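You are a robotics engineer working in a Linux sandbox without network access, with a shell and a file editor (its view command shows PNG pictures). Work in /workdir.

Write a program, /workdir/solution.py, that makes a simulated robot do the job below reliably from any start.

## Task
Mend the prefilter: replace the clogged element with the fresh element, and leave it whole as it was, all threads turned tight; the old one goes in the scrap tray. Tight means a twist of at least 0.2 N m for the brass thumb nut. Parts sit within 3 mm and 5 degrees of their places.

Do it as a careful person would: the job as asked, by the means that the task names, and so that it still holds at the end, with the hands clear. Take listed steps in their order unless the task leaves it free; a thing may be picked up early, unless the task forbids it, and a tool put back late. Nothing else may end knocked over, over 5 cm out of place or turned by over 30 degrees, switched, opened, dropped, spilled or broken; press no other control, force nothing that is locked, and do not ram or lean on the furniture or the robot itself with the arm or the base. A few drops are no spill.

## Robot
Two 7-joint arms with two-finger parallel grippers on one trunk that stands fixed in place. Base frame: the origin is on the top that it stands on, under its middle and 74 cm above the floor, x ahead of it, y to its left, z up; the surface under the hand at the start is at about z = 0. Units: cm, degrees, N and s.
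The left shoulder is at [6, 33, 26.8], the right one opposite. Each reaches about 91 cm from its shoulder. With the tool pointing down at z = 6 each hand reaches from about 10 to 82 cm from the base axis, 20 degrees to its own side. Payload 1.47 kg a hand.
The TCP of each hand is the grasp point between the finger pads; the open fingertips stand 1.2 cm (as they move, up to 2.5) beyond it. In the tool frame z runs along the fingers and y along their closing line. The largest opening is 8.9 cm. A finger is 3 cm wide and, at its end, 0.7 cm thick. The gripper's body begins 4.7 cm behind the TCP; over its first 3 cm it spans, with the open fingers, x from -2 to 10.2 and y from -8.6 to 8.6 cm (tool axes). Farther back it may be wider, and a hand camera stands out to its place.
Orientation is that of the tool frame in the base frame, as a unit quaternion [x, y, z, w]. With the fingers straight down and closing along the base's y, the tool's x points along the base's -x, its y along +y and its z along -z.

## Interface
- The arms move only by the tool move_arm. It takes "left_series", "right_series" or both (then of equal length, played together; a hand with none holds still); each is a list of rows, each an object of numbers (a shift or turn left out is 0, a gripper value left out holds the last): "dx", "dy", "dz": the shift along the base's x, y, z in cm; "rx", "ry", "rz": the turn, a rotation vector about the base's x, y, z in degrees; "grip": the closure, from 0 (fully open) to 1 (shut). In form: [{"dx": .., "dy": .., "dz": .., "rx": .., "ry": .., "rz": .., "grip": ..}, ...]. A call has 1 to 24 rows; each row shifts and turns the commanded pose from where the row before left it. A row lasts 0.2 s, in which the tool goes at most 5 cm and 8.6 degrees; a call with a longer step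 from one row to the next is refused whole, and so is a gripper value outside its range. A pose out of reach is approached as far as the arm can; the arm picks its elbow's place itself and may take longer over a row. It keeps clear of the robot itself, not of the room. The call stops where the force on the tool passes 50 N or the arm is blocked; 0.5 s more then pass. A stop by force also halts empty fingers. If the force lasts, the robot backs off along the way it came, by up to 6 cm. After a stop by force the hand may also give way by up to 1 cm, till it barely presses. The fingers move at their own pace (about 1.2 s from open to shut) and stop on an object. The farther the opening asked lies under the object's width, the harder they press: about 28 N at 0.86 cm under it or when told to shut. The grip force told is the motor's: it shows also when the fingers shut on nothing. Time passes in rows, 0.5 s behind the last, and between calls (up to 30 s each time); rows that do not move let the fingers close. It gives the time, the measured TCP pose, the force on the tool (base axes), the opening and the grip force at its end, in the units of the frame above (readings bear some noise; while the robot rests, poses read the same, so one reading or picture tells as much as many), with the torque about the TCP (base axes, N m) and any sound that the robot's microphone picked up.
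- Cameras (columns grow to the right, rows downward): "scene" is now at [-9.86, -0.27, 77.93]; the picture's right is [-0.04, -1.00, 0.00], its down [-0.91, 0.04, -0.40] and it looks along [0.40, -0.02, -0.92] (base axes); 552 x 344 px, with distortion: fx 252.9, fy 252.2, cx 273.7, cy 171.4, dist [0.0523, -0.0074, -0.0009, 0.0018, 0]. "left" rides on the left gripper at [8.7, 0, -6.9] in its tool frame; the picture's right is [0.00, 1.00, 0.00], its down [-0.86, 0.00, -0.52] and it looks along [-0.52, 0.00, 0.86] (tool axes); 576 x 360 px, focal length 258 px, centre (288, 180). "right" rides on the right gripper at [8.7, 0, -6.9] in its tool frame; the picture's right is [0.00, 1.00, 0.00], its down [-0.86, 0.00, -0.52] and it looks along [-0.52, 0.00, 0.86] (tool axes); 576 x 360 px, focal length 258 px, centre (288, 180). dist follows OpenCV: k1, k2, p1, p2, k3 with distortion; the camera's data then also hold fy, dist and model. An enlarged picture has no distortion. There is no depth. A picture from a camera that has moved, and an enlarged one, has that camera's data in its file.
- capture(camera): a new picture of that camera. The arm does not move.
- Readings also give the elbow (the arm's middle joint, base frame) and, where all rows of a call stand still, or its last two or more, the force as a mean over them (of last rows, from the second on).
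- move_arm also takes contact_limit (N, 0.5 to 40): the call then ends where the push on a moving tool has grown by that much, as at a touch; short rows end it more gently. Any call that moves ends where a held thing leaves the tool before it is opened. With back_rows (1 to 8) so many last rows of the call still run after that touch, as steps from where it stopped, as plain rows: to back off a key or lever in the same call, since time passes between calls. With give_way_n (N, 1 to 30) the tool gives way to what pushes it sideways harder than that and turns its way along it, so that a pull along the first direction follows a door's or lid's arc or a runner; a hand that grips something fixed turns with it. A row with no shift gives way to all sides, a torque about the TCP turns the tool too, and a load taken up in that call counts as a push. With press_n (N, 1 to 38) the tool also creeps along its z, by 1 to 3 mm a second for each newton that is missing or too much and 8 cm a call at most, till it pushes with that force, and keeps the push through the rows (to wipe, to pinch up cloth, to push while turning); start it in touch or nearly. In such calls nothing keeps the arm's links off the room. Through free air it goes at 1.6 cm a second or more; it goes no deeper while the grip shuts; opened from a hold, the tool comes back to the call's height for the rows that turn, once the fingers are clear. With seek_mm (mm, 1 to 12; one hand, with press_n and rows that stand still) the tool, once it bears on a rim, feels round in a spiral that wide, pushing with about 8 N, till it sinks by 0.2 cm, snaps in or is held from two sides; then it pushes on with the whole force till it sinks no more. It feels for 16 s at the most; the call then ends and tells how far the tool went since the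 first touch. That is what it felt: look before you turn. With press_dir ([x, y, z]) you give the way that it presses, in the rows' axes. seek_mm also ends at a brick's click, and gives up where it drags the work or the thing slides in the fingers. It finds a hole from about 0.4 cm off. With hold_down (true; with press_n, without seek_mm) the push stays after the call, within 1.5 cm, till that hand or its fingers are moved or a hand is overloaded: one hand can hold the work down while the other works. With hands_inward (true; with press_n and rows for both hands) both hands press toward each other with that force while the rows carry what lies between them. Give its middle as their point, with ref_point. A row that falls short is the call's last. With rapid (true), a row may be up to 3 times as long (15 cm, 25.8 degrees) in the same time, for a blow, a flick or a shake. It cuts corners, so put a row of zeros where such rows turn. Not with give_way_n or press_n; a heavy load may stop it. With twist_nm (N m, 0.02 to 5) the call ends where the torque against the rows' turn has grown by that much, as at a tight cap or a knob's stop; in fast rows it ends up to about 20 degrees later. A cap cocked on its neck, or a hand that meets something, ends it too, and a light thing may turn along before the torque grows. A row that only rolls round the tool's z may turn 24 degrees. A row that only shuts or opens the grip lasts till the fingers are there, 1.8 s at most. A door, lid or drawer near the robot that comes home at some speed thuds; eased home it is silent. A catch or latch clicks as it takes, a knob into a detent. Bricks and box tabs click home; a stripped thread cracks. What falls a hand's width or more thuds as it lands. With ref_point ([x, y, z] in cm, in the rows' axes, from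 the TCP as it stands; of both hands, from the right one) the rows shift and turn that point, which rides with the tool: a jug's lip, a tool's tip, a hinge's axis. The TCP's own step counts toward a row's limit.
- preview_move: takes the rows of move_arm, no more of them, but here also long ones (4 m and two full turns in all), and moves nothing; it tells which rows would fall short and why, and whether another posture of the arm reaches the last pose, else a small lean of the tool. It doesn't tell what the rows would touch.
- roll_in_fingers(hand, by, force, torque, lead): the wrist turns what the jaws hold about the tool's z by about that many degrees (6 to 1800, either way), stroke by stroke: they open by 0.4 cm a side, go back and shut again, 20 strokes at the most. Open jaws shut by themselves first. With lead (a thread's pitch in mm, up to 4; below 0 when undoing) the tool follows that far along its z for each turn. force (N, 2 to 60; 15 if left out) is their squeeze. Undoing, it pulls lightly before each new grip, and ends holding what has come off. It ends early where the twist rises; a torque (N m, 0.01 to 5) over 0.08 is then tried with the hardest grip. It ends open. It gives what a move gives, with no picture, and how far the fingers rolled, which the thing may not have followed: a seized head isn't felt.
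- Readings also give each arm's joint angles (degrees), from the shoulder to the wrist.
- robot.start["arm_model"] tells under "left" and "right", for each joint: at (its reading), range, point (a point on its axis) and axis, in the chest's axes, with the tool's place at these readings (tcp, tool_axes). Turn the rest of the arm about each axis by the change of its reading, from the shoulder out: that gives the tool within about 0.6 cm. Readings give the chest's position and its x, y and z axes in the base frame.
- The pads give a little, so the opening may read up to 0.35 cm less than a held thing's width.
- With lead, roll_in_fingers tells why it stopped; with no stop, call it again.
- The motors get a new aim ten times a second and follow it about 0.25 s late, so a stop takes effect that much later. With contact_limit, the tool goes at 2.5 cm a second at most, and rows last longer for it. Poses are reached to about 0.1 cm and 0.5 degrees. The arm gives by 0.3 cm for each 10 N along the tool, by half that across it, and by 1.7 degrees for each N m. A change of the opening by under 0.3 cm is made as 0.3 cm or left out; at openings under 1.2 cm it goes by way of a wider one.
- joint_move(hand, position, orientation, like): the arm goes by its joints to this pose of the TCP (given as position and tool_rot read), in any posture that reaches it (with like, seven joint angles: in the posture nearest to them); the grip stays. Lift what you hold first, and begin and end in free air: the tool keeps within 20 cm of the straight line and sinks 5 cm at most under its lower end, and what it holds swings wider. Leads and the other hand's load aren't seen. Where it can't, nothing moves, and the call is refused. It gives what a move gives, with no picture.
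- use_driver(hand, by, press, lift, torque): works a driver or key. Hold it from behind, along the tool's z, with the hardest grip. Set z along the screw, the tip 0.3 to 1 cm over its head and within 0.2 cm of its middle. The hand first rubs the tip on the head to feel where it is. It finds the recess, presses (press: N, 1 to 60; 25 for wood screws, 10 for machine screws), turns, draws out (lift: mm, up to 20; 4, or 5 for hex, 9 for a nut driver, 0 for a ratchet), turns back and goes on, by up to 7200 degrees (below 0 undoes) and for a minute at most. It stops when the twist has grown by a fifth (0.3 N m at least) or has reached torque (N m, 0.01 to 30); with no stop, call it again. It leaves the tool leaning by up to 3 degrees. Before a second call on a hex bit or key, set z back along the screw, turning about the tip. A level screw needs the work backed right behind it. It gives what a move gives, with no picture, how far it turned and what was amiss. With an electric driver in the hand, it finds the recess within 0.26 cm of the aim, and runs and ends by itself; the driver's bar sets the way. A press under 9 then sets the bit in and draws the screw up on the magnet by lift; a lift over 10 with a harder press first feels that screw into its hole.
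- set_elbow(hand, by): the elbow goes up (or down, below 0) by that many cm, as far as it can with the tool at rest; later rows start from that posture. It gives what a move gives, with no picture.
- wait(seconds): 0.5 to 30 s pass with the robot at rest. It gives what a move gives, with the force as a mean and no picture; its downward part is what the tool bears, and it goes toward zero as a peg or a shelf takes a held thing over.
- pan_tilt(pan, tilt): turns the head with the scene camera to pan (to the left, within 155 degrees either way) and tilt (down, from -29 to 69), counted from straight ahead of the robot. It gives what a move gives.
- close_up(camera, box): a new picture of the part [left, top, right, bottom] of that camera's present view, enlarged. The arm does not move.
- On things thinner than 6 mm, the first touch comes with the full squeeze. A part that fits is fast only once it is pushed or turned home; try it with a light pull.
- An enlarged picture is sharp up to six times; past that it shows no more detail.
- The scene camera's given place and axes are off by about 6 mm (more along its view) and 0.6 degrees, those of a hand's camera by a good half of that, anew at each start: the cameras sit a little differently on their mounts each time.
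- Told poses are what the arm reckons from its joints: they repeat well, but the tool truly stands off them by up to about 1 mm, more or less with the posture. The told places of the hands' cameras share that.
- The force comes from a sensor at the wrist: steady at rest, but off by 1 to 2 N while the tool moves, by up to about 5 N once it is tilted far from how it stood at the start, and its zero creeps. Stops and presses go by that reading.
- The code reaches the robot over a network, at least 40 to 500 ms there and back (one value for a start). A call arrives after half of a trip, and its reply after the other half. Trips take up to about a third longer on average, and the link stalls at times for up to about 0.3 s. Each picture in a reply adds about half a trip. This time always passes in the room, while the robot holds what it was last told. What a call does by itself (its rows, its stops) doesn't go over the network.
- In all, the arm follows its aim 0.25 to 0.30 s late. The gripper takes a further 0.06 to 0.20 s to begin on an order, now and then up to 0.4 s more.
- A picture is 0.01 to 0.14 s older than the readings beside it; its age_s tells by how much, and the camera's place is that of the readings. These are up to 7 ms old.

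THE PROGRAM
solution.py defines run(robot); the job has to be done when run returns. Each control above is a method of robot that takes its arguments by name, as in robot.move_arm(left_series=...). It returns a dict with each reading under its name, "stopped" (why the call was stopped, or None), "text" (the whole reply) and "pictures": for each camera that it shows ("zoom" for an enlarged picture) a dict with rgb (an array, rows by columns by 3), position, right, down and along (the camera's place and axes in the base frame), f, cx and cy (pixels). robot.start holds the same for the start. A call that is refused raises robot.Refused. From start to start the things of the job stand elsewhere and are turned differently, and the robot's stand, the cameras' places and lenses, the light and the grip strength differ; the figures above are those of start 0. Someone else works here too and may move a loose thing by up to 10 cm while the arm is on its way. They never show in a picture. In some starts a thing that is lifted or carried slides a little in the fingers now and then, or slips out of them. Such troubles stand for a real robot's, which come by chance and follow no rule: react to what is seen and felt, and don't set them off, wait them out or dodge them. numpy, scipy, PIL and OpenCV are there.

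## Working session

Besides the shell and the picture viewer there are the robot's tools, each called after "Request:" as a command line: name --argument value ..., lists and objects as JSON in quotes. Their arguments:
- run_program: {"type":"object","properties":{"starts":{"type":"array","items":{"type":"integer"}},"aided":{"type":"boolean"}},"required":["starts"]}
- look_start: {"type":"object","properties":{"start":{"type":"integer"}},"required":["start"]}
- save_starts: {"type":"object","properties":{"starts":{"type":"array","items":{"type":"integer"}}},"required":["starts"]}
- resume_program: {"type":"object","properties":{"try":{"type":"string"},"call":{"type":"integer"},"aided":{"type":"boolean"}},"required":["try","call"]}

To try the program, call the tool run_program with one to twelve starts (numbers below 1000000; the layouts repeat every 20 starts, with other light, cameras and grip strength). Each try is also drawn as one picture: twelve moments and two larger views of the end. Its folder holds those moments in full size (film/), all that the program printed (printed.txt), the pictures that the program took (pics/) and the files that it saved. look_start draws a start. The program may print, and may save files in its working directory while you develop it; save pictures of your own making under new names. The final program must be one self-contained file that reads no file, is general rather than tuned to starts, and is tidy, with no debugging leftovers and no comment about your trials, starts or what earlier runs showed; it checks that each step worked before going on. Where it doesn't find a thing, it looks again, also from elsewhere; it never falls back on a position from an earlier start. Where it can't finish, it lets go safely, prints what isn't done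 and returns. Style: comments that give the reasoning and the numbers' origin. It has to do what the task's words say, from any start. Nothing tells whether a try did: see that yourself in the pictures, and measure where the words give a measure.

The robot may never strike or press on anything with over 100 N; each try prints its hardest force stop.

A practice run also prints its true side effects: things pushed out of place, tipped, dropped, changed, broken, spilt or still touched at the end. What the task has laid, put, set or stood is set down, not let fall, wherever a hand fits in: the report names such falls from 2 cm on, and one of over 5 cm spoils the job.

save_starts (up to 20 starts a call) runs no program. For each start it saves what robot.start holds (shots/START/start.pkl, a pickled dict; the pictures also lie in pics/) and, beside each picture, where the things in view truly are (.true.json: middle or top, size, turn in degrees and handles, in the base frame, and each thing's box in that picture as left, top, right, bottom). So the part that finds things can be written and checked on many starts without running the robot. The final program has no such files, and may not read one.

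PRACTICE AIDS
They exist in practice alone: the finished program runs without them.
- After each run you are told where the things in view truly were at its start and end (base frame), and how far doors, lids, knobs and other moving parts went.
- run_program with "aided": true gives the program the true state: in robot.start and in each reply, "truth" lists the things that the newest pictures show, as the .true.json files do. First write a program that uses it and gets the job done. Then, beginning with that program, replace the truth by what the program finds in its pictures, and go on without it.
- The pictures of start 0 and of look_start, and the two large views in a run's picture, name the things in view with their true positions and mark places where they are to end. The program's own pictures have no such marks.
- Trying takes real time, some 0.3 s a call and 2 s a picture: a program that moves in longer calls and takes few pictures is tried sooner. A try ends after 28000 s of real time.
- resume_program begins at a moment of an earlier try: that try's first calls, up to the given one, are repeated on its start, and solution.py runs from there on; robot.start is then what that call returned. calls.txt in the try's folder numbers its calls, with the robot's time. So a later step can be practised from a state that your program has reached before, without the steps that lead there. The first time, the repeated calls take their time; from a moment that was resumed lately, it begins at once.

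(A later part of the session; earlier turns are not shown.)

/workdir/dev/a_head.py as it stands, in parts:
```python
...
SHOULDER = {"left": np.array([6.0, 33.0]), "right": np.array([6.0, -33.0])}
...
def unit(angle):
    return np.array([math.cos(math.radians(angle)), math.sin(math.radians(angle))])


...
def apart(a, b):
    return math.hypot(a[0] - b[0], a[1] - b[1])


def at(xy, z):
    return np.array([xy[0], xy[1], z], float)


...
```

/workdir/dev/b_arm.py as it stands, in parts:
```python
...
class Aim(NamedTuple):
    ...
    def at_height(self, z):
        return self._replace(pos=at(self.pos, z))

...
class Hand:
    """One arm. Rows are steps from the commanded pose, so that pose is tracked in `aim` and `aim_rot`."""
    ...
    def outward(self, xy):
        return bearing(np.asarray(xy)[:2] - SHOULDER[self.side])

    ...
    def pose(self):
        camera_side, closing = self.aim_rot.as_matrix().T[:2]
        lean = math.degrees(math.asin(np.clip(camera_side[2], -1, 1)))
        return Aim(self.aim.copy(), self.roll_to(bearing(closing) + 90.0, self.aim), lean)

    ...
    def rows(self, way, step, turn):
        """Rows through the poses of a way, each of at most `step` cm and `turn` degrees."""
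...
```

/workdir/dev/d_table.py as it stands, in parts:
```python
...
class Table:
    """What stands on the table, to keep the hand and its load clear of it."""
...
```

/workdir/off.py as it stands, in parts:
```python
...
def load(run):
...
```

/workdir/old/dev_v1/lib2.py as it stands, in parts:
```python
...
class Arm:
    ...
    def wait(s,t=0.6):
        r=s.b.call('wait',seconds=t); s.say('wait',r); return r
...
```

Request:
run_program --starts '[310,311,312,313,314,315,316,317,318,319,320,321]' --aided false

```text
start 310: the program ran to its end; ended at 939 s after 462 calls; force stops 0; side effects: none; picture: runs/056_start310/film.png
truly, at the start (base frame, cm): fresh element middle [11.3, 10.2, 2.5], turned 146.0 degrees; filter cover middle [33.6, 17.3, 7.7], turned -135.0 degrees; brass thumb nut middle [37.0, 20.7, 12.3], turned -135.0 degrees; brass thumb nut middle [30.2, 13.9, 12.3], turned -135.0 degrees; clogged element middle [33.6, 17.3, 6.5], turned -135.0 degrees; scrap top [24.4, -4.6, 0.4], turned -135.0 degrees; leaflet middle [56.4, 13.6, 13.3], turned -149.0 degrees; scrap tray middle [24.4, -4.6, 1.1], turned -135.0 degrees
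truly, at the end (base frame, cm): fresh element middle [33.6, 17.3, 6.5], turned 117.0 degrees; filter cover middle [33.6, 17.3, 7.7], turned -135.0 degrees; brass thumb nut middle [37.0, 20.7, 12.3], turned -76.0 degrees; brass thumb nut middle [30.2, 13.9, 12.3], turned -132.0 degrees; clogged element middle [24.8, -4.6, 2.9], turned -63.0 degrees; scrap top [24.4, -4.6, 0.4], turned -135.0 degrees; scrap tray middle [24.4, -4.6, 1.1], turned -135.0 degrees
The filter is mended.

start 311: the program ran to its end; ended at 963 s after 535 calls; force stops 0; side effects: none; picture: runs/056_start311/film.png
truly, at the start (base frame, cm): fresh element middle [14.8, 10.8, 2.5], turned 179.0 degrees; filter cover middle [26.5, 10.2, 7.7], turned -135.0 degrees; brass thumb nut middle [29.9, 13.6, 12.3], turned -135.0 degrees; brass thumb nut middle [23.1, 6.9, 12.3], turned -135.0 degrees; clogged element middle [26.5, 10.2, 6.5], turned -135.0 degrees; scrap top [17.3, -11.7, 0.4], turned -135.0 degrees; leaflet middle [50.9, 6.6, 13.3], turned -127.0 degrees
truly, at the end (base frame, cm): fresh element middle [26.5, 10.2, 6.5], turned 101.0 degrees; filter cover middle [41.0, -27.8, 3.7], turned -128.0 degrees; brass thumb nut middle [29.5, 25.5, 0.9], turned -110.0 degrees; brass thumb nut middle [38.4, 19.6, 0.9], turned -126.0 degrees; clogged element middle [17.5, -11.5, 2.9], turned -53.0 degrees; scrap top [17.3, -11.6, 0.4], turned -135.0 degrees; scrap tray middle [17.3, -11.6, 1.1], turned -135.0 degrees
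Setback: it slipped out of the fingers
Setback: it slipped out of the fingers
Setback: the place is out of reach
Setback: the place is out of reach
Setback: the place is out of reach
Setback: the place is out of reach
Setback: the place is out of reach
Setback: the place is out of reach
Setback: the place is out of reach
Setback: the place is out of reach
Setback: the place is out of reach
Setback: the place is out of reach
Setback: the place is out of reach
Not done: fit the cover; fit the first nut; fit the second nut; tighten the nuts; see that the clogged element is still in the tray.

start 312: the program ran to its end; ended at 1108 s after 537 calls; force stops 0; side effects: none; picture: runs/056_start312/film.png
truly, at the start (base frame, cm): fresh element middle [12.1, 1.3, 2.5], turned 31.0 degrees; filter cover middle [26.5, 10.2, 7.7], turned -135.0 degrees; brass thumb nut middle [29.9, 13.6, 12.3], turned -135.0 degrees; brass thumb nut middle [23.1, 6.9, 12.3], turned -135.0 degrees; clogged element middle [26.5, 10.2, 6.5], turned -135.0 degrees; scrap top [17.3, -11.7, 0.4], turned -135.0 degrees; leaflet middle [51.0, 1.1, 13.3], turned -138.0 degrees; scrap tray middle [17.3, -11.7, 1.1], turned -135.0 degrees
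truly, at the end (base frame, cm): fresh element middle [26.6, 10.2, 6.5], turned 94.0 degrees; filter cover middle [26.5, 10.2, 7.7], turned -135.0 degrees; brass thumb nut middle [29.9, 13.6, 12.3], turned -69.0 degrees; brass thumb nut middle [23.1, 6.9, 12.3], turned -62.0 degrees; clogged element middle [17.3, -11.5, 2.9], turned -58.0 degrees; scrap top [17.3, -11.6, 0.4], turned -135.0 degrees; leaflet middle [51.0, 1.1, 13.3], turned -138.0 degrees; scrap tray middle [17.3, -11.6, 1.1], turned -135.0 degrees
Setback: it slipped out of the fingers
The filter is mended.

start 313: the program ran to its end; ended at 901 s after 483 calls; force stops 0; side effects: none; picture: runs/056_start313/film.png
truly, at the start (base frame, cm): fresh element middle [37.7, 16.0, 2.5], turned 89.0 degrees; filter cover middle [26.5, 10.2, 7.7], turned -135.0 degrees; brass thumb nut middle [29.9, 13.6, 12.3], turned -135.0 degrees; brass thumb nut middle [23.1, 6.9, 12.3], turned -135.0 degrees; clogged element middle [26.5, 10.2, 6.5], turned -135.0 degrees; scrap top [21.1, -6.0, 0.4], turned 110.0 degrees; leaflet middle [65.3, 15.3, 13.3], turned -139.0 degrees; scrap tray middle [21.1, -6.0, 1.1], turned 110.0 degrees
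truly, at the end (base frame, cm): fresh element middle [26.6, 10.3, 6.5], turned 69.0 degrees; filter cover middle [26.5, 10.3, 7.7], turned -135.0 degrees; brass thumb nut middle [29.9, 13.6, 12.3], turned -68.0 degrees; brass thumb nut middle [23.1, 6.9, 12.3], turned 29.0 degrees; clogged element middle [21.1, -6.0, 2.9], turned -164.0 degrees; scrap top [21.1, -6.0, 0.4], turned 110.0 degrees; scrap tray middle [21.1, -6.0, 1.1], turned 110.0 degrees
The filter is mended.

start 314: the program ran to its end; ended at 935 s after 448 calls; force stops 0; side effects: none; picture: runs/056_start314/film.png
truly, at the start (base frame, cm): fresh element middle [13.0, 13.1, 2.5], turned 52.0 degrees; filter cover middle [26.5, 10.3, 7.7], turned -135.0 degrees; brass thumb nut middle [29.9, 13.6, 12.3], turned -135.0 degrees; brass thumb nut middle [23.1, 6.9, 12.3], turned -135.0 degrees; clogged element middle [26.5, 10.3, 6.5], turned -135.0 degrees; scrap top [17.3, -11.7, 0.4], turned -135.0 degrees; leaflet middle [64.6, 16.9, 13.3], turned -123.0 degrees
truly, at the end (base frame, cm): fresh element middle [26.6, 10.3, 6.5], turned 47.0 degrees; filter cover middle [26.5, 10.3, 7.7], turned -136.0 degrees; brass thumb nut middle [29.9, 13.6, 12.3], turned -115.0 degrees; brass thumb nut middle [23.1, 6.9, 12.3], turned -18.0 degrees; clogged element middle [17.3, -11.5, 2.9], turned -57.0 degrees; scrap top [17.3, -11.6, 0.4], turned -135.0 degrees; scrap tray middle [17.3, -11.6, 1.1], turned -135.0 degrees
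The filter is mended.

start 315: the program ran to its end; ended at 1236 s after 2546 calls; force stops 0; side effects: none; picture: runs/056_start315/film.png
truly, at the start (base frame, cm): fresh element middle [19.3, 12.0, 2.5], turned -70.0 degrees; filter cover middle [23.0, 6.7, 7.7], turned -135.0 degrees; brass thumb nut middle [26.4, 10.1, 12.3], turned -135.0 degrees; brass thumb nut middle [19.6, 3.3, 12.3], turned -135.0 degrees; clogged element middle [23.0, 6.7, 6.5], turned -135.0 degrees; scrap top [13.8, -15.2, 0.4], turned -135.0 degrees; leaflet middle [49.8, 6.3, 13.3], turned -130.0 degrees; scrap tray middle [13.8, -15.2, 1.1], turned -135.0 degrees
truly, at the end (base frame, cm): 
Setback: it slipped out of the fingers
Setback: it slipped out of the fingers
Setback: it slipped out of the fingers
Setback: the place is out of reach
Setback: the place is out of reach
Setback: the place is out of reach
Setback: the place is out of reach
Setback: the place is out of reach
Setback: the place is out of reach
Setback: the place is out of reach
Setback: the place is out of reach
Setback: the place is out of reach
Setback: the place is out of reach
Setback: the place is out of reach
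Setback: the place is out of reach
Setback: the place is out of reach
Setback: the place is out of reach
Setback: the place is out of reach
Setback: the place is out of reach
Setback: the place is out of reach
Setback: the place is out of reach
Setback: the place is out of reach
Setback: the place is out of reach
Setback: the place is out of reach
Not done: fit the second nut; tighten the nuts; see that the clogged element is still in the tray.

start 316: the program ran to its end; ended at 1185 s after 627 calls; force stops 0; side effects: none; picture: runs/056_start316/film.png
truly, at the start (base frame, cm): fresh element middle [32.7, 2.3, 2.5], turned -5.0 degrees; filter cover middle [23.0, 6.7, 7.7], turned -135.0 degrees; brass thumb nut middle [26.4, 10.1, 12.3], turned -135.0 degrees; brass thumb nut middle [19.6, 3.3, 12.3], turned -135.0 degrees; scrap top [12.7, -6.8, 0.4], turned -43.0 degrees; leaflet middle [57.1, 4.5, 13.3], turned -139.0 degrees; scrap tray middle [12.7, -6.8, 1.1], turned -43.0 degrees
truly, at the end (base frame, cm): fresh element middle [23.0, 6.7, 6.5], turned -25.0 degrees; filter cover middle [23.0, 6.8, 7.7], turned -135.0 degrees; brass thumb nut middle [26.4, 10.1, 12.3], turned -70.0 degrees; brass thumb nut middle [19.6, 3.3, 12.3], turned -87.0 degrees; clogged element middle [12.7, -6.7, 2.9], turned -163.0 degrees; scrap top [12.7, -6.8, 0.4], turned -43.0 degrees
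Setback: it slipped out of the fingers
Setback: the fingers missed the first nut
The filter is mended.

start 317: the program ran to its end; ended at 1230 s after 668 calls; force stops 0; side effects: none; picture: runs/056_start317/film.png
truly, at the start (base frame, cm): fresh element middle [19.1, 15.4, 2.5], turned -136.0 degrees; filter cover middle [26.5, 10.3, 7.7], turned -135.0 degrees; brass thumb nut middle [29.9, 13.6, 12.3], turned -135.0 degrees; brass thumb nut middle [23.1, 6.9, 12.3], turned -135.0 degrees; clogged element middle [26.5, 10.3, 6.5], turned -135.0 degrees; scrap top [18.7, -6.6, 0.4], turned 46.0 degrees; leaflet middle [59.7, 10.3, 13.3], turned -139.0 degrees
truly, at the end (base frame, cm): fresh element middle [26.5, 10.3, 6.5], turned 137.0 degrees; filter cover middle [26.6, 10.3, 7.7], turned -136.0 degrees; brass thumb nut middle [29.9, 13.6, 12.3], turned -44.0 degrees; brass thumb nut middle [23.1, 6.9, 12.3], turned 65.0 degrees; clogged element middle [18.5, -6.3, 2.9], turned -54.0 degrees; scrap top [18.5, -6.4, 0.4], turned 47.0 degrees; scrap tray middle [18.5, -6.4, 1.1], turned 47.0 degrees
Setback: it slipped out of the fingers
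Setback: it slipped out of the fingers
Setback: it slipped out of the fingers
The filter is mended.

start 318: the program ran to its end; ended at 1136 s after 665 calls; force stops 0; side effects: none; picture: runs/056_start318/film.png
truly, at the start (base frame, cm): fresh element middle [30.4, -3.7, 2.5], turned -151.0 degrees; filter cover middle [26.5, 10.2, 7.7], turned -135.0 degrees; brass thumb nut middle [29.9, 13.6, 12.3], turned -135.0 degrees; brass thumb nut middle [23.1, 6.9, 12.3], turned -135.0 degrees; clogged element middle [26.5, 10.2, 6.5], turned -135.0 degrees; scrap top [17.3, -11.7, 0.4], turned -135.0 degrees; leaflet middle [60.9, 18.6, 13.3], turned -123.0 degrees; scrap tray middle [17.3, -11.7, 1.1], turned -135.0 degrees
truly, at the end (base frame, cm): fresh element middle [26.5, 10.2, 6.5], turned -137.0 degrees; filter cover middle [26.6, 10.2, 7.7], turned -135.0 degrees; brass thumb nut middle [29.9, 13.6, 12.3], turned -128.0 degrees; brass thumb nut middle [23.1, 6.9, 12.3], turned 5.0 degrees; clogged element middle [17.3, -11.6, 2.9], turned -54.0 degrees; scrap top [17.3, -11.6, 0.4], turned -135.0 degrees; scrap tray middle [17.3, -11.6, 1.1], turned -135.0 degrees
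Setback: it slipped out of the fingers
Setback: it slipped out of the fingers
Setback: the fingers missed the second nut
The filter is mended.

start 319: the program ran to its end; ended at 1191 s after 627 calls; force stops 0; side effects: none; picture: runs/056_start319/film.png
truly, at the start (base frame, cm): fresh element middle [27.4, 19.3, 2.5], turned 139.0 degrees; filter cover middle [30.1, 13.8, 7.7], turned -135.0 degrees; brass thumb nut middle [33.4, 17.2, 12.3], turned -135.0 degrees; brass thumb nut middle [26.7, 10.4, 12.3], turned -135.0 degrees; clogged element middle [30.1, 13.8, 6.5], turned -135.0 degrees; scrap top [20.9, -8.1, 0.4], turned -135.0 degrees; leaflet middle [69.6, 18.1, 13.3], turned -129.0 degrees; scrap tray middle [20.9, -8.1, 1.1], turned -135.0 degrees
truly, at the end (base frame, cm): fresh element middle [30.1, 13.7, 6.5], turned 72.0 degrees; filter cover middle [30.0, 13.7, 7.7], turned -135.0 degrees; brass thumb nut middle [33.5, 17.2, 12.3], turned -95.0 degrees; brass thumb nut middle [26.7, 10.4, 12.3], turned -39.0 degrees; clogged element middle [21.0, -8.1, 2.0], turned 133.0 degrees; scrap top [20.9, -8.1, 0.4], turned -135.0 degrees; scrap tray middle [20.9, -8.1, 1.1], turned -135.0 degrees
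Setback: it slipped out of the fingers
Setback: the fingers missed the cover
The filter is mended.

start 320: the program ran to its end; ended at 922 s after 493 calls; force stops 0; side effects: none; picture: runs/056_start320/film.png
truly, at the start (base frame, cm): fresh element middle [31.3, 3.0, 2.5], turned 113.0 degrees; filter cover middle [26.5, 10.2, 7.7], turned -135.0 degrees; brass thumb nut middle [29.9, 13.6, 12.3], turned -135.0 degrees; brass thumb nut middle [23.1, 6.9, 12.3], turned -135.0 degrees; clogged element middle [26.5, 10.2, 6.5], turned -135.0 degrees; scrap top [17.3, -11.7, 0.4], turned -135.0 degrees; scrap tray middle [17.3, -11.7, 1.1], turned -135.0 degrees; leaflet middle [65.2, 19.3, 13.3], turned -156.0 degrees
truly, at the end (base frame, cm): fresh element middle [26.5, 10.2, 6.5], turned -142.0 degrees; filter cover middle [26.6, 10.3, 7.7], turned -135.0 degrees; brass thumb nut middle [29.9, 13.6, 12.3], turned -71.0 degrees; brass thumb nut middle [23.1, 6.9, 12.3], turned -61.0 degrees; clogged element middle [17.4, -11.5, 2.9], turned -58.0 degrees; scrap top [17.3, -11.7, 0.4], turned -135.0 degrees; scrap tray middle [17.3, -11.7, 1.1], turned -135.0 degrees
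The filter is mended.

start 321: the program ran to its end; ended at 614 s after 308 calls; force stops 0; side effects: none; picture: runs/056_start321/film.png
truly, at the start (base frame, cm): fresh element middle [19.2, 19.4, 2.5], turned 123.0 degrees; filter cover middle [26.5, 10.3, 7.7], turned -135.0 degrees; brass thumb nut middle [29.9, 13.6, 12.3], turned -135.0 degrees; brass thumb nut middle [23.1, 6.9, 12.3], turned -135.0 degrees; clogged element middle [26.5, 10.3, 6.5], turned -135.0 degrees; scrap top [17.3, -11.7, 0.4], turned -135.0 degrees; scrap tray middle [17.3, -11.7, 1.1], turned -135.0 degrees; leaflet middle [66.2, 17.6, 13.3], turned -120.0 degrees
truly, at the end (base frame, cm): fresh element middle [26.5, 10.2, 6.5], turned 95.0 degrees; filter cover middle [53.0, -13.7, 3.5], turned 173.0 degrees; brass thumb nut middle [38.4, 19.5, 0.9], turned -122.0 degrees; brass thumb nut middle [31.0, -1.5, 0.9], turned -119.0 degrees; clogged element middle [17.5, -11.5, 2.9], turned -58.0 degrees; scrap top [17.3, -11.7, 0.4], turned -135.0 degrees; scrap tray middle [17.3, -11.7, 1.1], turned -135.0 degrees
Setback: the cover is no longer where it was seen
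Setback: a pose is out of reach
Setback: a pose is out of reach
Setback: a pose is out of reach
Setback: a pose is out of reach
Setback: a pose is out of reach
Setback: a pose is out of reach
Setback: a pose is out of reach
Setback: a pose is out of reach
Setback: a pose is out of reach
Setback: a pose is out of reach
Setback: a pose is out of reach
Setback: a pose is out of reach
Setback: a pose is out of reach
Setback: a pose is out of reach
Setback: a pose is out of reach
Setback: a pose is out of reach
Setback: a pose is out of reach
Setback: a pose is out of reach
Setback: a pose is out of reach
Setback: a pose is out of reach
Setback: a pose is out of reach
Setback: a pose is out of reach
Setback: a pose is out of reach
Not done: fit the cover; fit the first nut; fit the second nut; tighten the nuts; see that the clogged element is still in the tray.
```

```bash
cd /workdir; cp solution.py old/final_v3.py; cat cs.py; ls runs/056_start321; tail -60 runs/056_start321/calls.txt | cut -c1-260
```

```text
import re,itertools,sys
L=[l.split() for l in open(f'runs/{sys.argv[1]}/calls.txt')]
short={'move_arm':'m','preview_move':'p','joint_move':'J','capture':'C','close_up':'z','set_elbow':'E','pan_tilt':'T'}
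out=[]
for k,g in itertools.groupby(L,key=lambda l:l[3]):
    g=list(g); out.append((g[0][0],g[0][1],short[k]+(str(len(g)) if len(g)>1 else '')))
s=''
for i,(c,t,k) in enumerate(out):
    if i%20==0: s+=f'\n{c}@{t}: '
    s+=k+' '
print(s)
calls.txt
film
film.png
pics
printed.txt
solution.py
249 501.0 s move_arm
250 502.0 s joint_move
251 502.1 s capture
252 502.5 s close_up
253 503.6 s close_up
254 505.0 s close_up
255 506.3 s preview_move
256 509.2 s move_arm
257 509.3 s close_up
258 509.6 s preview_move
259 512.1 s move_arm
260 513.4 s move_arm
261 513.5 s close_up
262 518.1 s preview_move
263 520.8 s move_arm
264 523.7 s move_arm
265 524.5 s move_arm
266 526.4 s joint_move
267 526.5 s preview_move
268 536.6 s move_arm
269 537.7 s move_arm
270 541.6 s move_arm
271 543.6 s move_arm
272 546.2 s move_arm
273 551.1 s move_arm
274 552.4 s move_arm
275 553.6 s move_arm
276 555.5 s joint_move
277 555.7 s preview_move
278 556.6 s move_arm
279 558.9 s preview_move
280 561.0 s preview_move
281 563.0 s preview_move
282 565.2 s preview_move
283 567.2 s preview_move
284 569.4 s preview_move
285 571.5 s preview_move
286 573.6 s preview_move
287 575.7 s preview_move
288 577.8 s preview_move
289 579.9 s preview_move
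290 582.0 s preview_move
291 584.4 s preview_move
292 586.4 s preview_move
293 588.5 s preview_move
294 590.7 s preview_move
295 592.9 s preview_move
296 594.9 s preview_move
297 597.1 s preview_move
298 599.2 s preview_move
299 601.4 s preview_move
300 603.5 s preview_move
301 604.7 s move_arm
302 606.0 s move_arm
303 608.9 s move_arm
304 609.0 s preview_move
305 609.9 s move_arm
306 612.5 s move_arm
307 613.4 s move_arm
308 614.4 s joint_move
```

View /workdir/runs/056_start321/film.png

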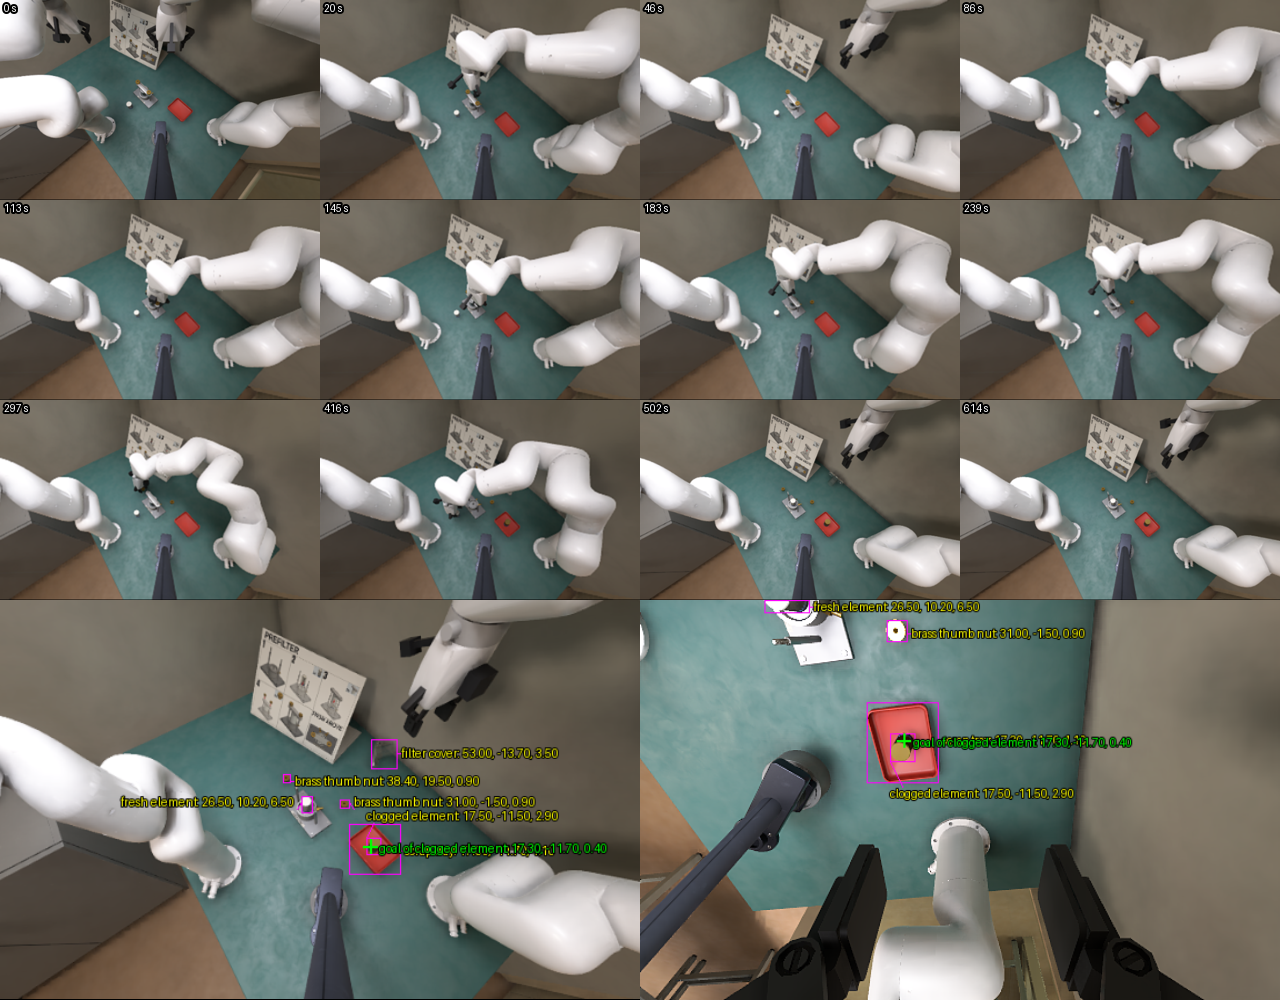

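```bash
cd /workdir && cat t22.py; cat dev/r1.py; python3 cs.py 056_start321; ls runs/056_start321/pics | tail -24 | tr '\n' ' '; python3 cs.py 056_start311;  python3 cs.py 056_start315 | head -20
```

```text
import sys,glob,numpy as np,cv2,json
d=sys.argv[1]; a,b=int(sys.argv[2]),int(sys.argv[3]); n=int(sys.argv[4]) if len(sys.argv)>4 else 12
fs=sorted((int(f.split('/')[-1].split('_')[0]),f) for f in glob.glob(f'runs/{d}/pics/*.png'))
fs=[(k,f) for k,f in fs if a<=k<=b][:n]
ims=[]
for k,f in fs:
    im=cv2.resize(cv2.imread(f),(480,300)); j=json.load(open(f[:-4]+'.json'))
    cv2.putText(im,f"{k} {np.round(j['position'])}",(4,18),0,.55,(0,255,255),2); ims.append(im)
while len(ims)%3: ims.append(ims[0]*0)
cv2.imwrite('pics/m.png',np.vstack([np.hstack(ims[i:i+3]) for i in range(0,len(ims),3)]))


# ======== resume harness (practice only) ========
def run(robot):
    robot.start.update(robot.wait(seconds=1))
    robot.start["pictures"] = {s: robot.capture(camera=s)["pictures"][s] for s in ("left", "right")}
    job = Job(robot)
    job.studs = [np.array(s) for s in STUDS]; job.cameras[job.right].mount = np.array(MOUNT); job.head.shift += SHIFT
    job.right.grip(4.4); job.stand_aside()
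    job.first_view = job.head.look(); job.table.chart(job.first_view); job.table.note_filter(job.studs)
    for nut, stud in zip(job.nuts, job.studs): nut.stand(stud, BAR_TOP)
    for thing in (job.cover, job.old): thing.stand(job.centre, SOCKET_FLOOR, job.axis - 90)
    job.fresh.stand(np.array(FRESH_AT), 0.0)
    for thing in job.things: job.table.note(thing)
    job.search_tray()
    job.nuts[0].stand(np.array(NUT_AT), 0.0); job.nuts[0].place = "astray"
    print(str(job.persist(lambda: job.put_aside(job.nuts[0])))); MARK("end")
    job.persist(job.regroup); job.persist(job.stand_aside)
STUDS, MOUNT, SHIFT = ([19.59, 3.28], [26.35, 10.05]), [0.35, 0.10, -0.25, -0.10, 0.17, 0.02], [0.32, -0.68, 0.0]
FRESH_AT, NUT_AT = [32.6, 2.6], [3.9, 24.4]

1@2.6: m J2 p m J T C z m2 J z2 m z2 m z m z m z m 
25@34.2: z m z m z p m2 J z2 p m4 z m29 p m8 J p m3 z m29 
115@283.6: p m8 J p m7 p m6 p m12 p m2 z p m E m E J m4 p 
168@382.3: m3 z p m E z p m2 z p m2 z p m z p m2 z m9 p 
201@428.0: m9 p m2 z p m2 z p m z p m2 z p m3 z2 m2 p m z 
236@480.2: p m2 z p m z p m2 z p m2 J C z3 p m z p m2 z 
262@518.1: p m3 J p m8 J p m p22 m3 p m3 J 
270_zoom.json 270_zoom.png 271_zoom.json 271_zoom.png 276_zoom.json 276_zoom.png 280_zoom.json 280_zoom.png 283_zoom.json 283_zoom.png 288_zoom.json 288_zoom.png 293_scene.json 293_scene.png 294_zoom.json 294_zoom.png 295_zoom.json 295_zoom.png 296_zoom.json 296_zoom.png 299_zoom.json 299_zoom.png 303_zoom.json 303_zoom.png 
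1@2.7: m J2 p m2 J T C z m3 J z2 m2 z2 m z m z m z m 
28@36.4: z m z m z p m2 J z2 p m4 z m29 p m9 J p m3 z m29 
119@285.6: p m8 J p m7 p m3 p m2 z p m E m2 E m E z p m2 
157@349.0: J C z4 p m E z p m2 E z p m2 E m E m5 p m3 E 
188@406.5: m4 p m14 p m2 E z p m5 p m3 z p m E z p m2 z p 
232@477.7: m2 z p m2 z p m2 z m9 p m10 p m2 z p m2 z p m z 
274@540.1: p m2 E z p m7 p m12 J p m z p m2 z p m7 p m3 J 
321@635.4: p m7 J p m E z p m z p m4 z2 m5 p m2 p m E z 
356@698.2: p m2 E z p m2 J C z6 p m z p m E z m p m2 J 
384@739.2: p m z p m E z m p m3 J p m E z p m z p m2 
407@771.7: J3 p3 m p J2 p m E z p m E z m p m2 J p m E 
433@808.8: z p m E z m p m2 J p m E z p m z m p m2 J 
455@842.7: p m E z p m z p m2 J3 p3 m p J2 p m E z p m 
481@879.6: E z m p m2 J p m z p m2 E z m p m4 J p m E 
506@918.5: z p m z m p m2 J p m E z p m E z p m2 J3 p3 
532@958.4: m p J2 

1@3.0: m J2 p m2 J T C z m3 J z2 m2 z2 m z m z m2 z m 
29@37.7: z m z m z p m2 J z2 p m4 z m29 p m9 J p m3 z m29 
120@286.0: p m8 J p m7 p m2 E m4 p m8 p m2 z p m7 J p m z 
171@381.0: p m E z p m5 E z p m3 z p m2 z p m2 z m9 p m10 
216@444.0: p m2 z p m2 z p m z p m2 E z p m E m z2 m9 p 
248@486.4: m22 p m z p m2 z p m E z p m2 z p m2 z m9 p m10 
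309@582.6: z m9 z m9 z m9 z m5 z p m2 E z p m4 E z p m3 z 
363@690.3: m8 p m2 E z p m2 z p m2 J C z2 p m2 E z p m2 z 
396@731.6: p m7 p m3 p m2 J p m2 z p m2 E z p m4 J C z2 p 
431@786.5: m2 E z p m3 E z p4 m14 J p m2 J p m2 E z p m4 E 
475@847.7: z p4 m9 p2038 m3 p13 m2 E J 
```

View /workdir/runs/056_start311/film.png

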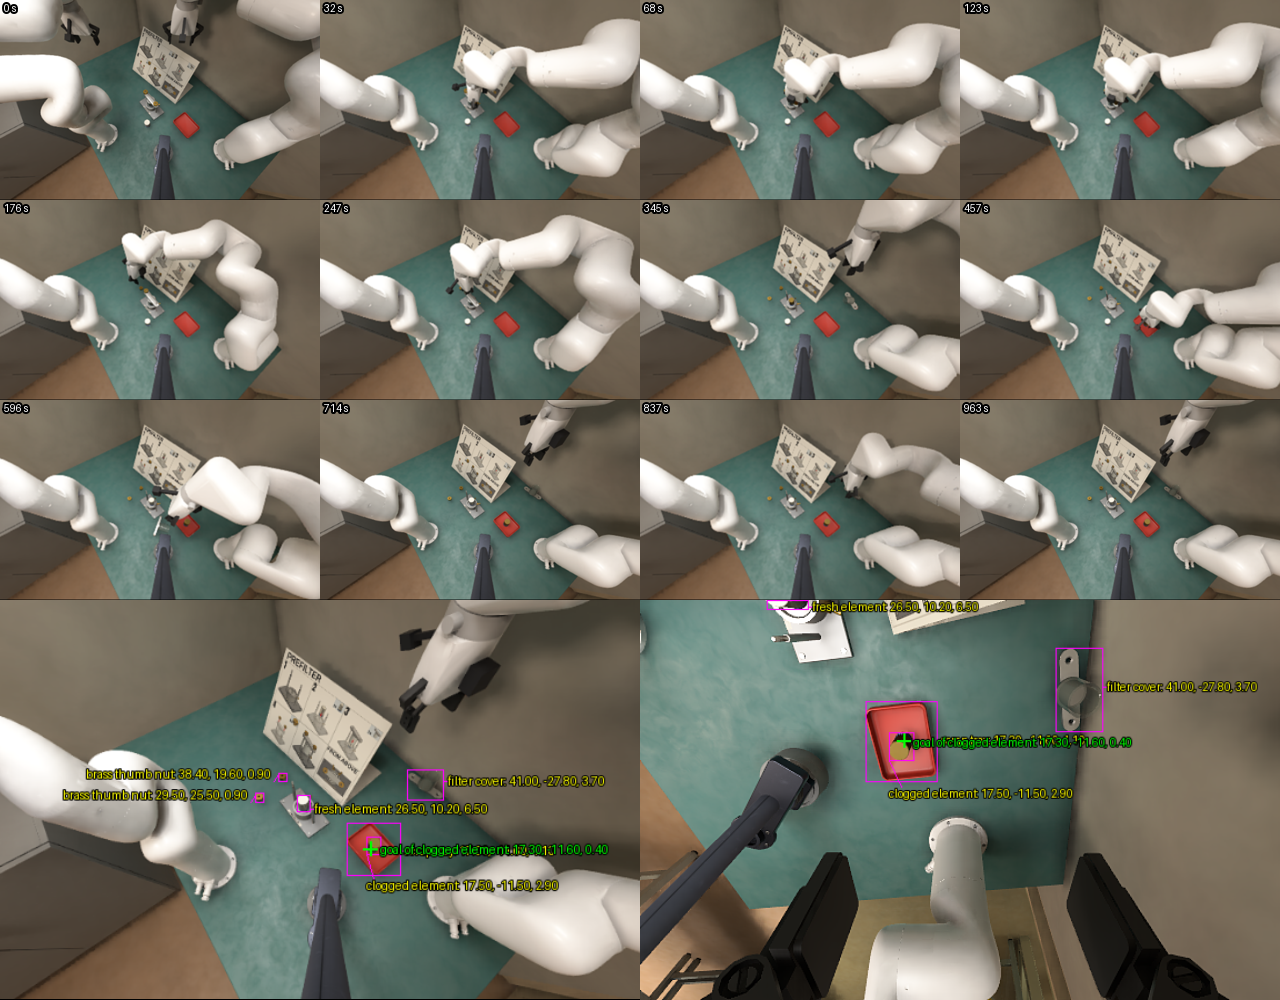

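View /workdir/runs/056_start315/film.png

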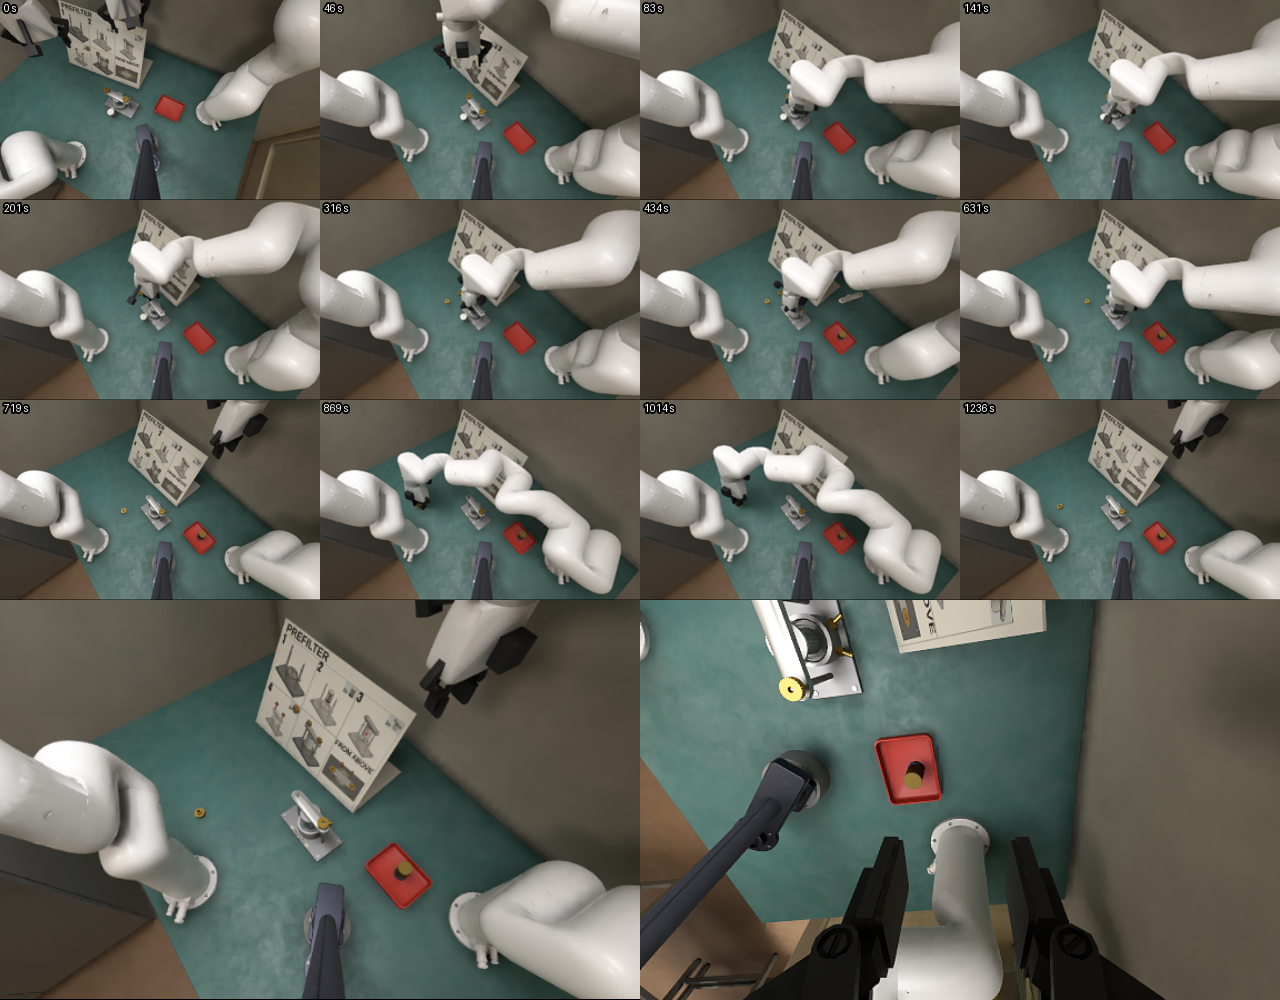

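```bash
cd /workdir && sed -n 474,492p runs/056_start315/calls.txt | tr '\n' ';'; cat > dev/p10.py <<'E'


def run(robot):
    robot.start.update(robot.wait(seconds=1))
    t = Table(); h = Hand(robot, "right", t.wall_gaps)
    _print(robot.start["text"][:900])
    _print(h.pose, h.outward(h.pos), apart(h.pos, SHOULDER["right"]))
    for z in (10, 14, 17.3, 20):
        r = robot.preview_move(right_series=h.rows([h.pose.at_height(z)], 10, 25))
        _print(z, r["text"][:300])
    for d in (2, 4, 8):
        p = h.pose.at_height(17.5); p = p._replace(pos=p.pos - at(d * unit(h.outward(h.pos)), 0))
        _print("in", d, robot.preview_move(right_series=h.rows([p], 10, 25))["text"][:300])
E
cat dev/a_head.py dev/b_arm.py dev/c_see.py dev/d_table.py dev/e_job.py > solution.py; printf '\nLOG=lambda *a: None\n_print=print\nnp.set_printoptions(suppress=True,precision=2)\n' >> solution.py; cat dev/p10.py >> solution.py; python3 -m py_compile solution.py
```

```text
474 847.5 s set_elbow;475 847.7 s close_up;476 849.9 s preview_move;477 850.0 s preview_move;478 850.2 s preview_move;479 850.3 s preview_move;480 851.1 s move_arm;481 853.0 s move_arm;482 855.0 s move_arm;483 859.0 s move_arm;484 864.1 s move_arm;485 865.3 s move_arm;486 869.3 s move_arm;487 870.8 s move_arm;488 873.2 s move_arm;489 876.0 s preview_move;490 876.1 s preview_move;491 876.3 s preview_move;492 876.4 s preview_move;
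```

Request:
resume_program --try "056_start315" --call 488 --aided true

```text
start 315: the program ran to its end; ended at 875 s after 8 calls; force stops 0; side effects: sf nut is still touched; picture: runs/057_start315/film.png
truly, at the start (base frame, cm): fresh element middle [19.3, 12.0, 2.5], turned -70.0 degrees; filter cover middle [23.0, 6.7, 7.7], turned -135.0 degrees; brass thumb nut middle [26.4, 10.1, 12.3], turned -135.0 degrees; brass thumb nut middle [19.6, 3.3, 12.3], turned -135.0 degrees; clogged element middle [23.0, 6.7, 6.5], turned -135.0 degrees; scrap top [13.8, -15.2, 0.4], turned -135.0 degrees; leaflet middle [49.8, 6.3, 13.3], turned -130.0 degrees; scrap tray middle [13.8, -15.2, 1.1], turned -135.0 degrees
truly, at the end (base frame, cm): fresh element middle [23.0, 6.7, 6.5], turned -129.0 degrees; filter cover middle [22.9, 6.7, 7.7], turned -135.0 degrees; brass thumb nut middle [23.5, 36.1, 4.4], turned -93.0 degrees; brass thumb nut middle [19.6, 3.3, 12.3], turned -113.0 degrees; clogged element middle [14.4, -16.1, 2.9], turned -82.0 degrees; scrap top [13.8, -15.2, 0.4], turned -135.0 degrees; leaflet middle [49.8, 6.3, 13.3], turned -130.0 degrees
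time: 874.8
left_position: [-22.04, 78.01, 31.96]
left_tool_rot: [0.483, 0.875, -0.002, 0.001]
left_wrist_force: [-0.1, 0.2, 0.2]
left_mean force: [-0.06, 0.35, 0.2]
left_ft_torque: [-0.04, 0.0, 0.0]
left_gripper_width: 8.88
left_finger_force: 0.0
left_joint angles: [-118.2, 10.4, -4.2, 89.1, 0.7, 80.7, -0.3]
left_elbow: [0.71, 42.0, 54.71]
right_position: [24.31, 35.78, 6.42]
right_tool_rot: [0.98, -0.151, -0.129, -0.02]
right_wrist_force: [-0.7, -0.8, -1.1]
right_mean force: [-0.75, -1.09, -0.94]
right_ft_torque: [0.1, -0.09, -0.06]
right_gripper_width: 2.52
right_finger_force: 28.1
right_joint angles: [64.6, 65.2, 14.2, 45.2, 2.2, 70.8, 87.5]
right_elbow: [17.1, -6.51, 34.49]
chest position: [0.0, 0.01, 26.79]
chest axes: [[1.0, 0.0, 0.0], [0.0, 1.0, 0.0], [0.0, 0.0, 1.0]]
head pan, tilt: [7.9, 62.0]
Aim(pos=array([24.31, 35.78,  6.42]), phi=-17.52050855481555, lean=-14.99990041248123) 75.09295429429265 71.17544871653428
10 every row is in reach
14 every row is in reach
17.3 every row is in reach
20 right hand would fall short: row 2 (row 2: the arm is stretched; short by 3.4 cm and 0.0 degrees; no clear posture reaches the last pose from here; it does with the tool turned by [14.0, -4.0, -4.0] degrees about the base axes)
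in 2 every row is in reach
in 4 every row is in reach
in 8 every row is in reach
```

```bash
cd /workdir && python3 t22.py 056_start321 262 310 9 && cp pics/m.png pics/m321.png; ls runs/056_start311/pics | grep png | tr '\n' ' ' | cut -c1-1500
```

```text
000_left.png 000_right.png 000_scene.png 011_scene.png 012_zoom.png 018_zoom.png 019_zoom.png 023_zoom.png 024_zoom.png 026_zoom.png 029_zoom.png 031_zoom.png 033_zoom.png 036_zoom.png 038_zoom.png 044_zoom.png 045_zoom.png 053_zoom.png 115_zoom.png 180_zoom.png 189_zoom.png 195_scene.png 196_zoom.png 197_zoom.png 198_zoom.png 199_zoom.png 203_zoom.png 208_zoom.png 252_zoom.png 264_zoom.png 268_zoom.png 272_zoom.png 276_zoom.png 281_zoom.png 285_zoom.png 310_zoom.png 314_zoom.png 318_zoom.png 323_zoom.png 350_zoom.png 354_zoom.png 382_zoom.png 385_zoom.png 391_zoom.png 392_zoom.png 405_zoom.png 410_zoom.png 415_scene.png 416_zoom.png 417_zoom.png 418_zoom.png 419_zoom.png 420_zoom.png 421_zoom.png 424_zoom.png 428_zoom.png 436_zoom.png 440_zoom.png 451_zoom.png 454_zoom.png 471_zoom.png 476_zoom.png 485_zoom.png 489_zoom.png 498_zoom.png 501_zoom.png 511_zoom.png 514_zoom.png 531_zoom.png 535_zoom.png 544_zoom.png 549_zoom.png 560_zoom.png 563_zoom.png 573_zoom.png 577_zoom.png 
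```

View /workdir/pics/m321.png

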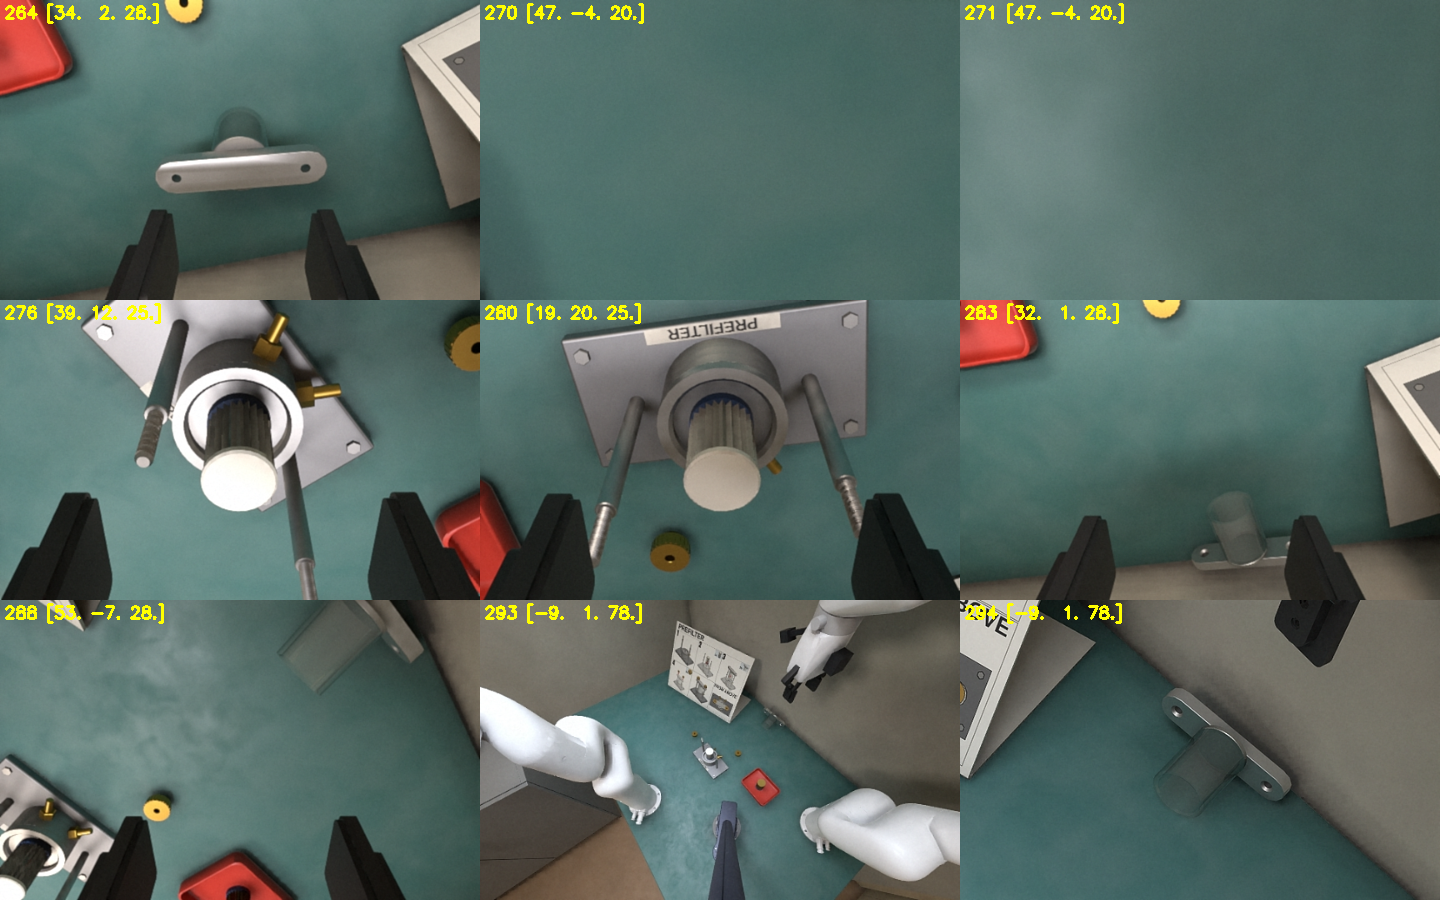

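```bash
cd /workdir && python3 - <<'E'
import cv2,json,numpy as np
ims=[]
for k in (180,196,203,208,323,350,354,385,391,405,424,428):
    f=f'runs/056_start311/pics/{k}_zoom.png'
    im=cv2.resize(cv2.imread(f),(480,300)); j=json.load(open(f[:-4]+'.json'))
    cv2.putText(im,f"{k} {np.round(j['position'])}",(4,18),0,.55,(0,255,255),2); ims.append(im)
cv2.imwrite('pics/m.png',np.vstack([np.hstack(ims[i:i+3]) for i in range(0,len(ims),3)]))
E
```

```text
(no output)
```

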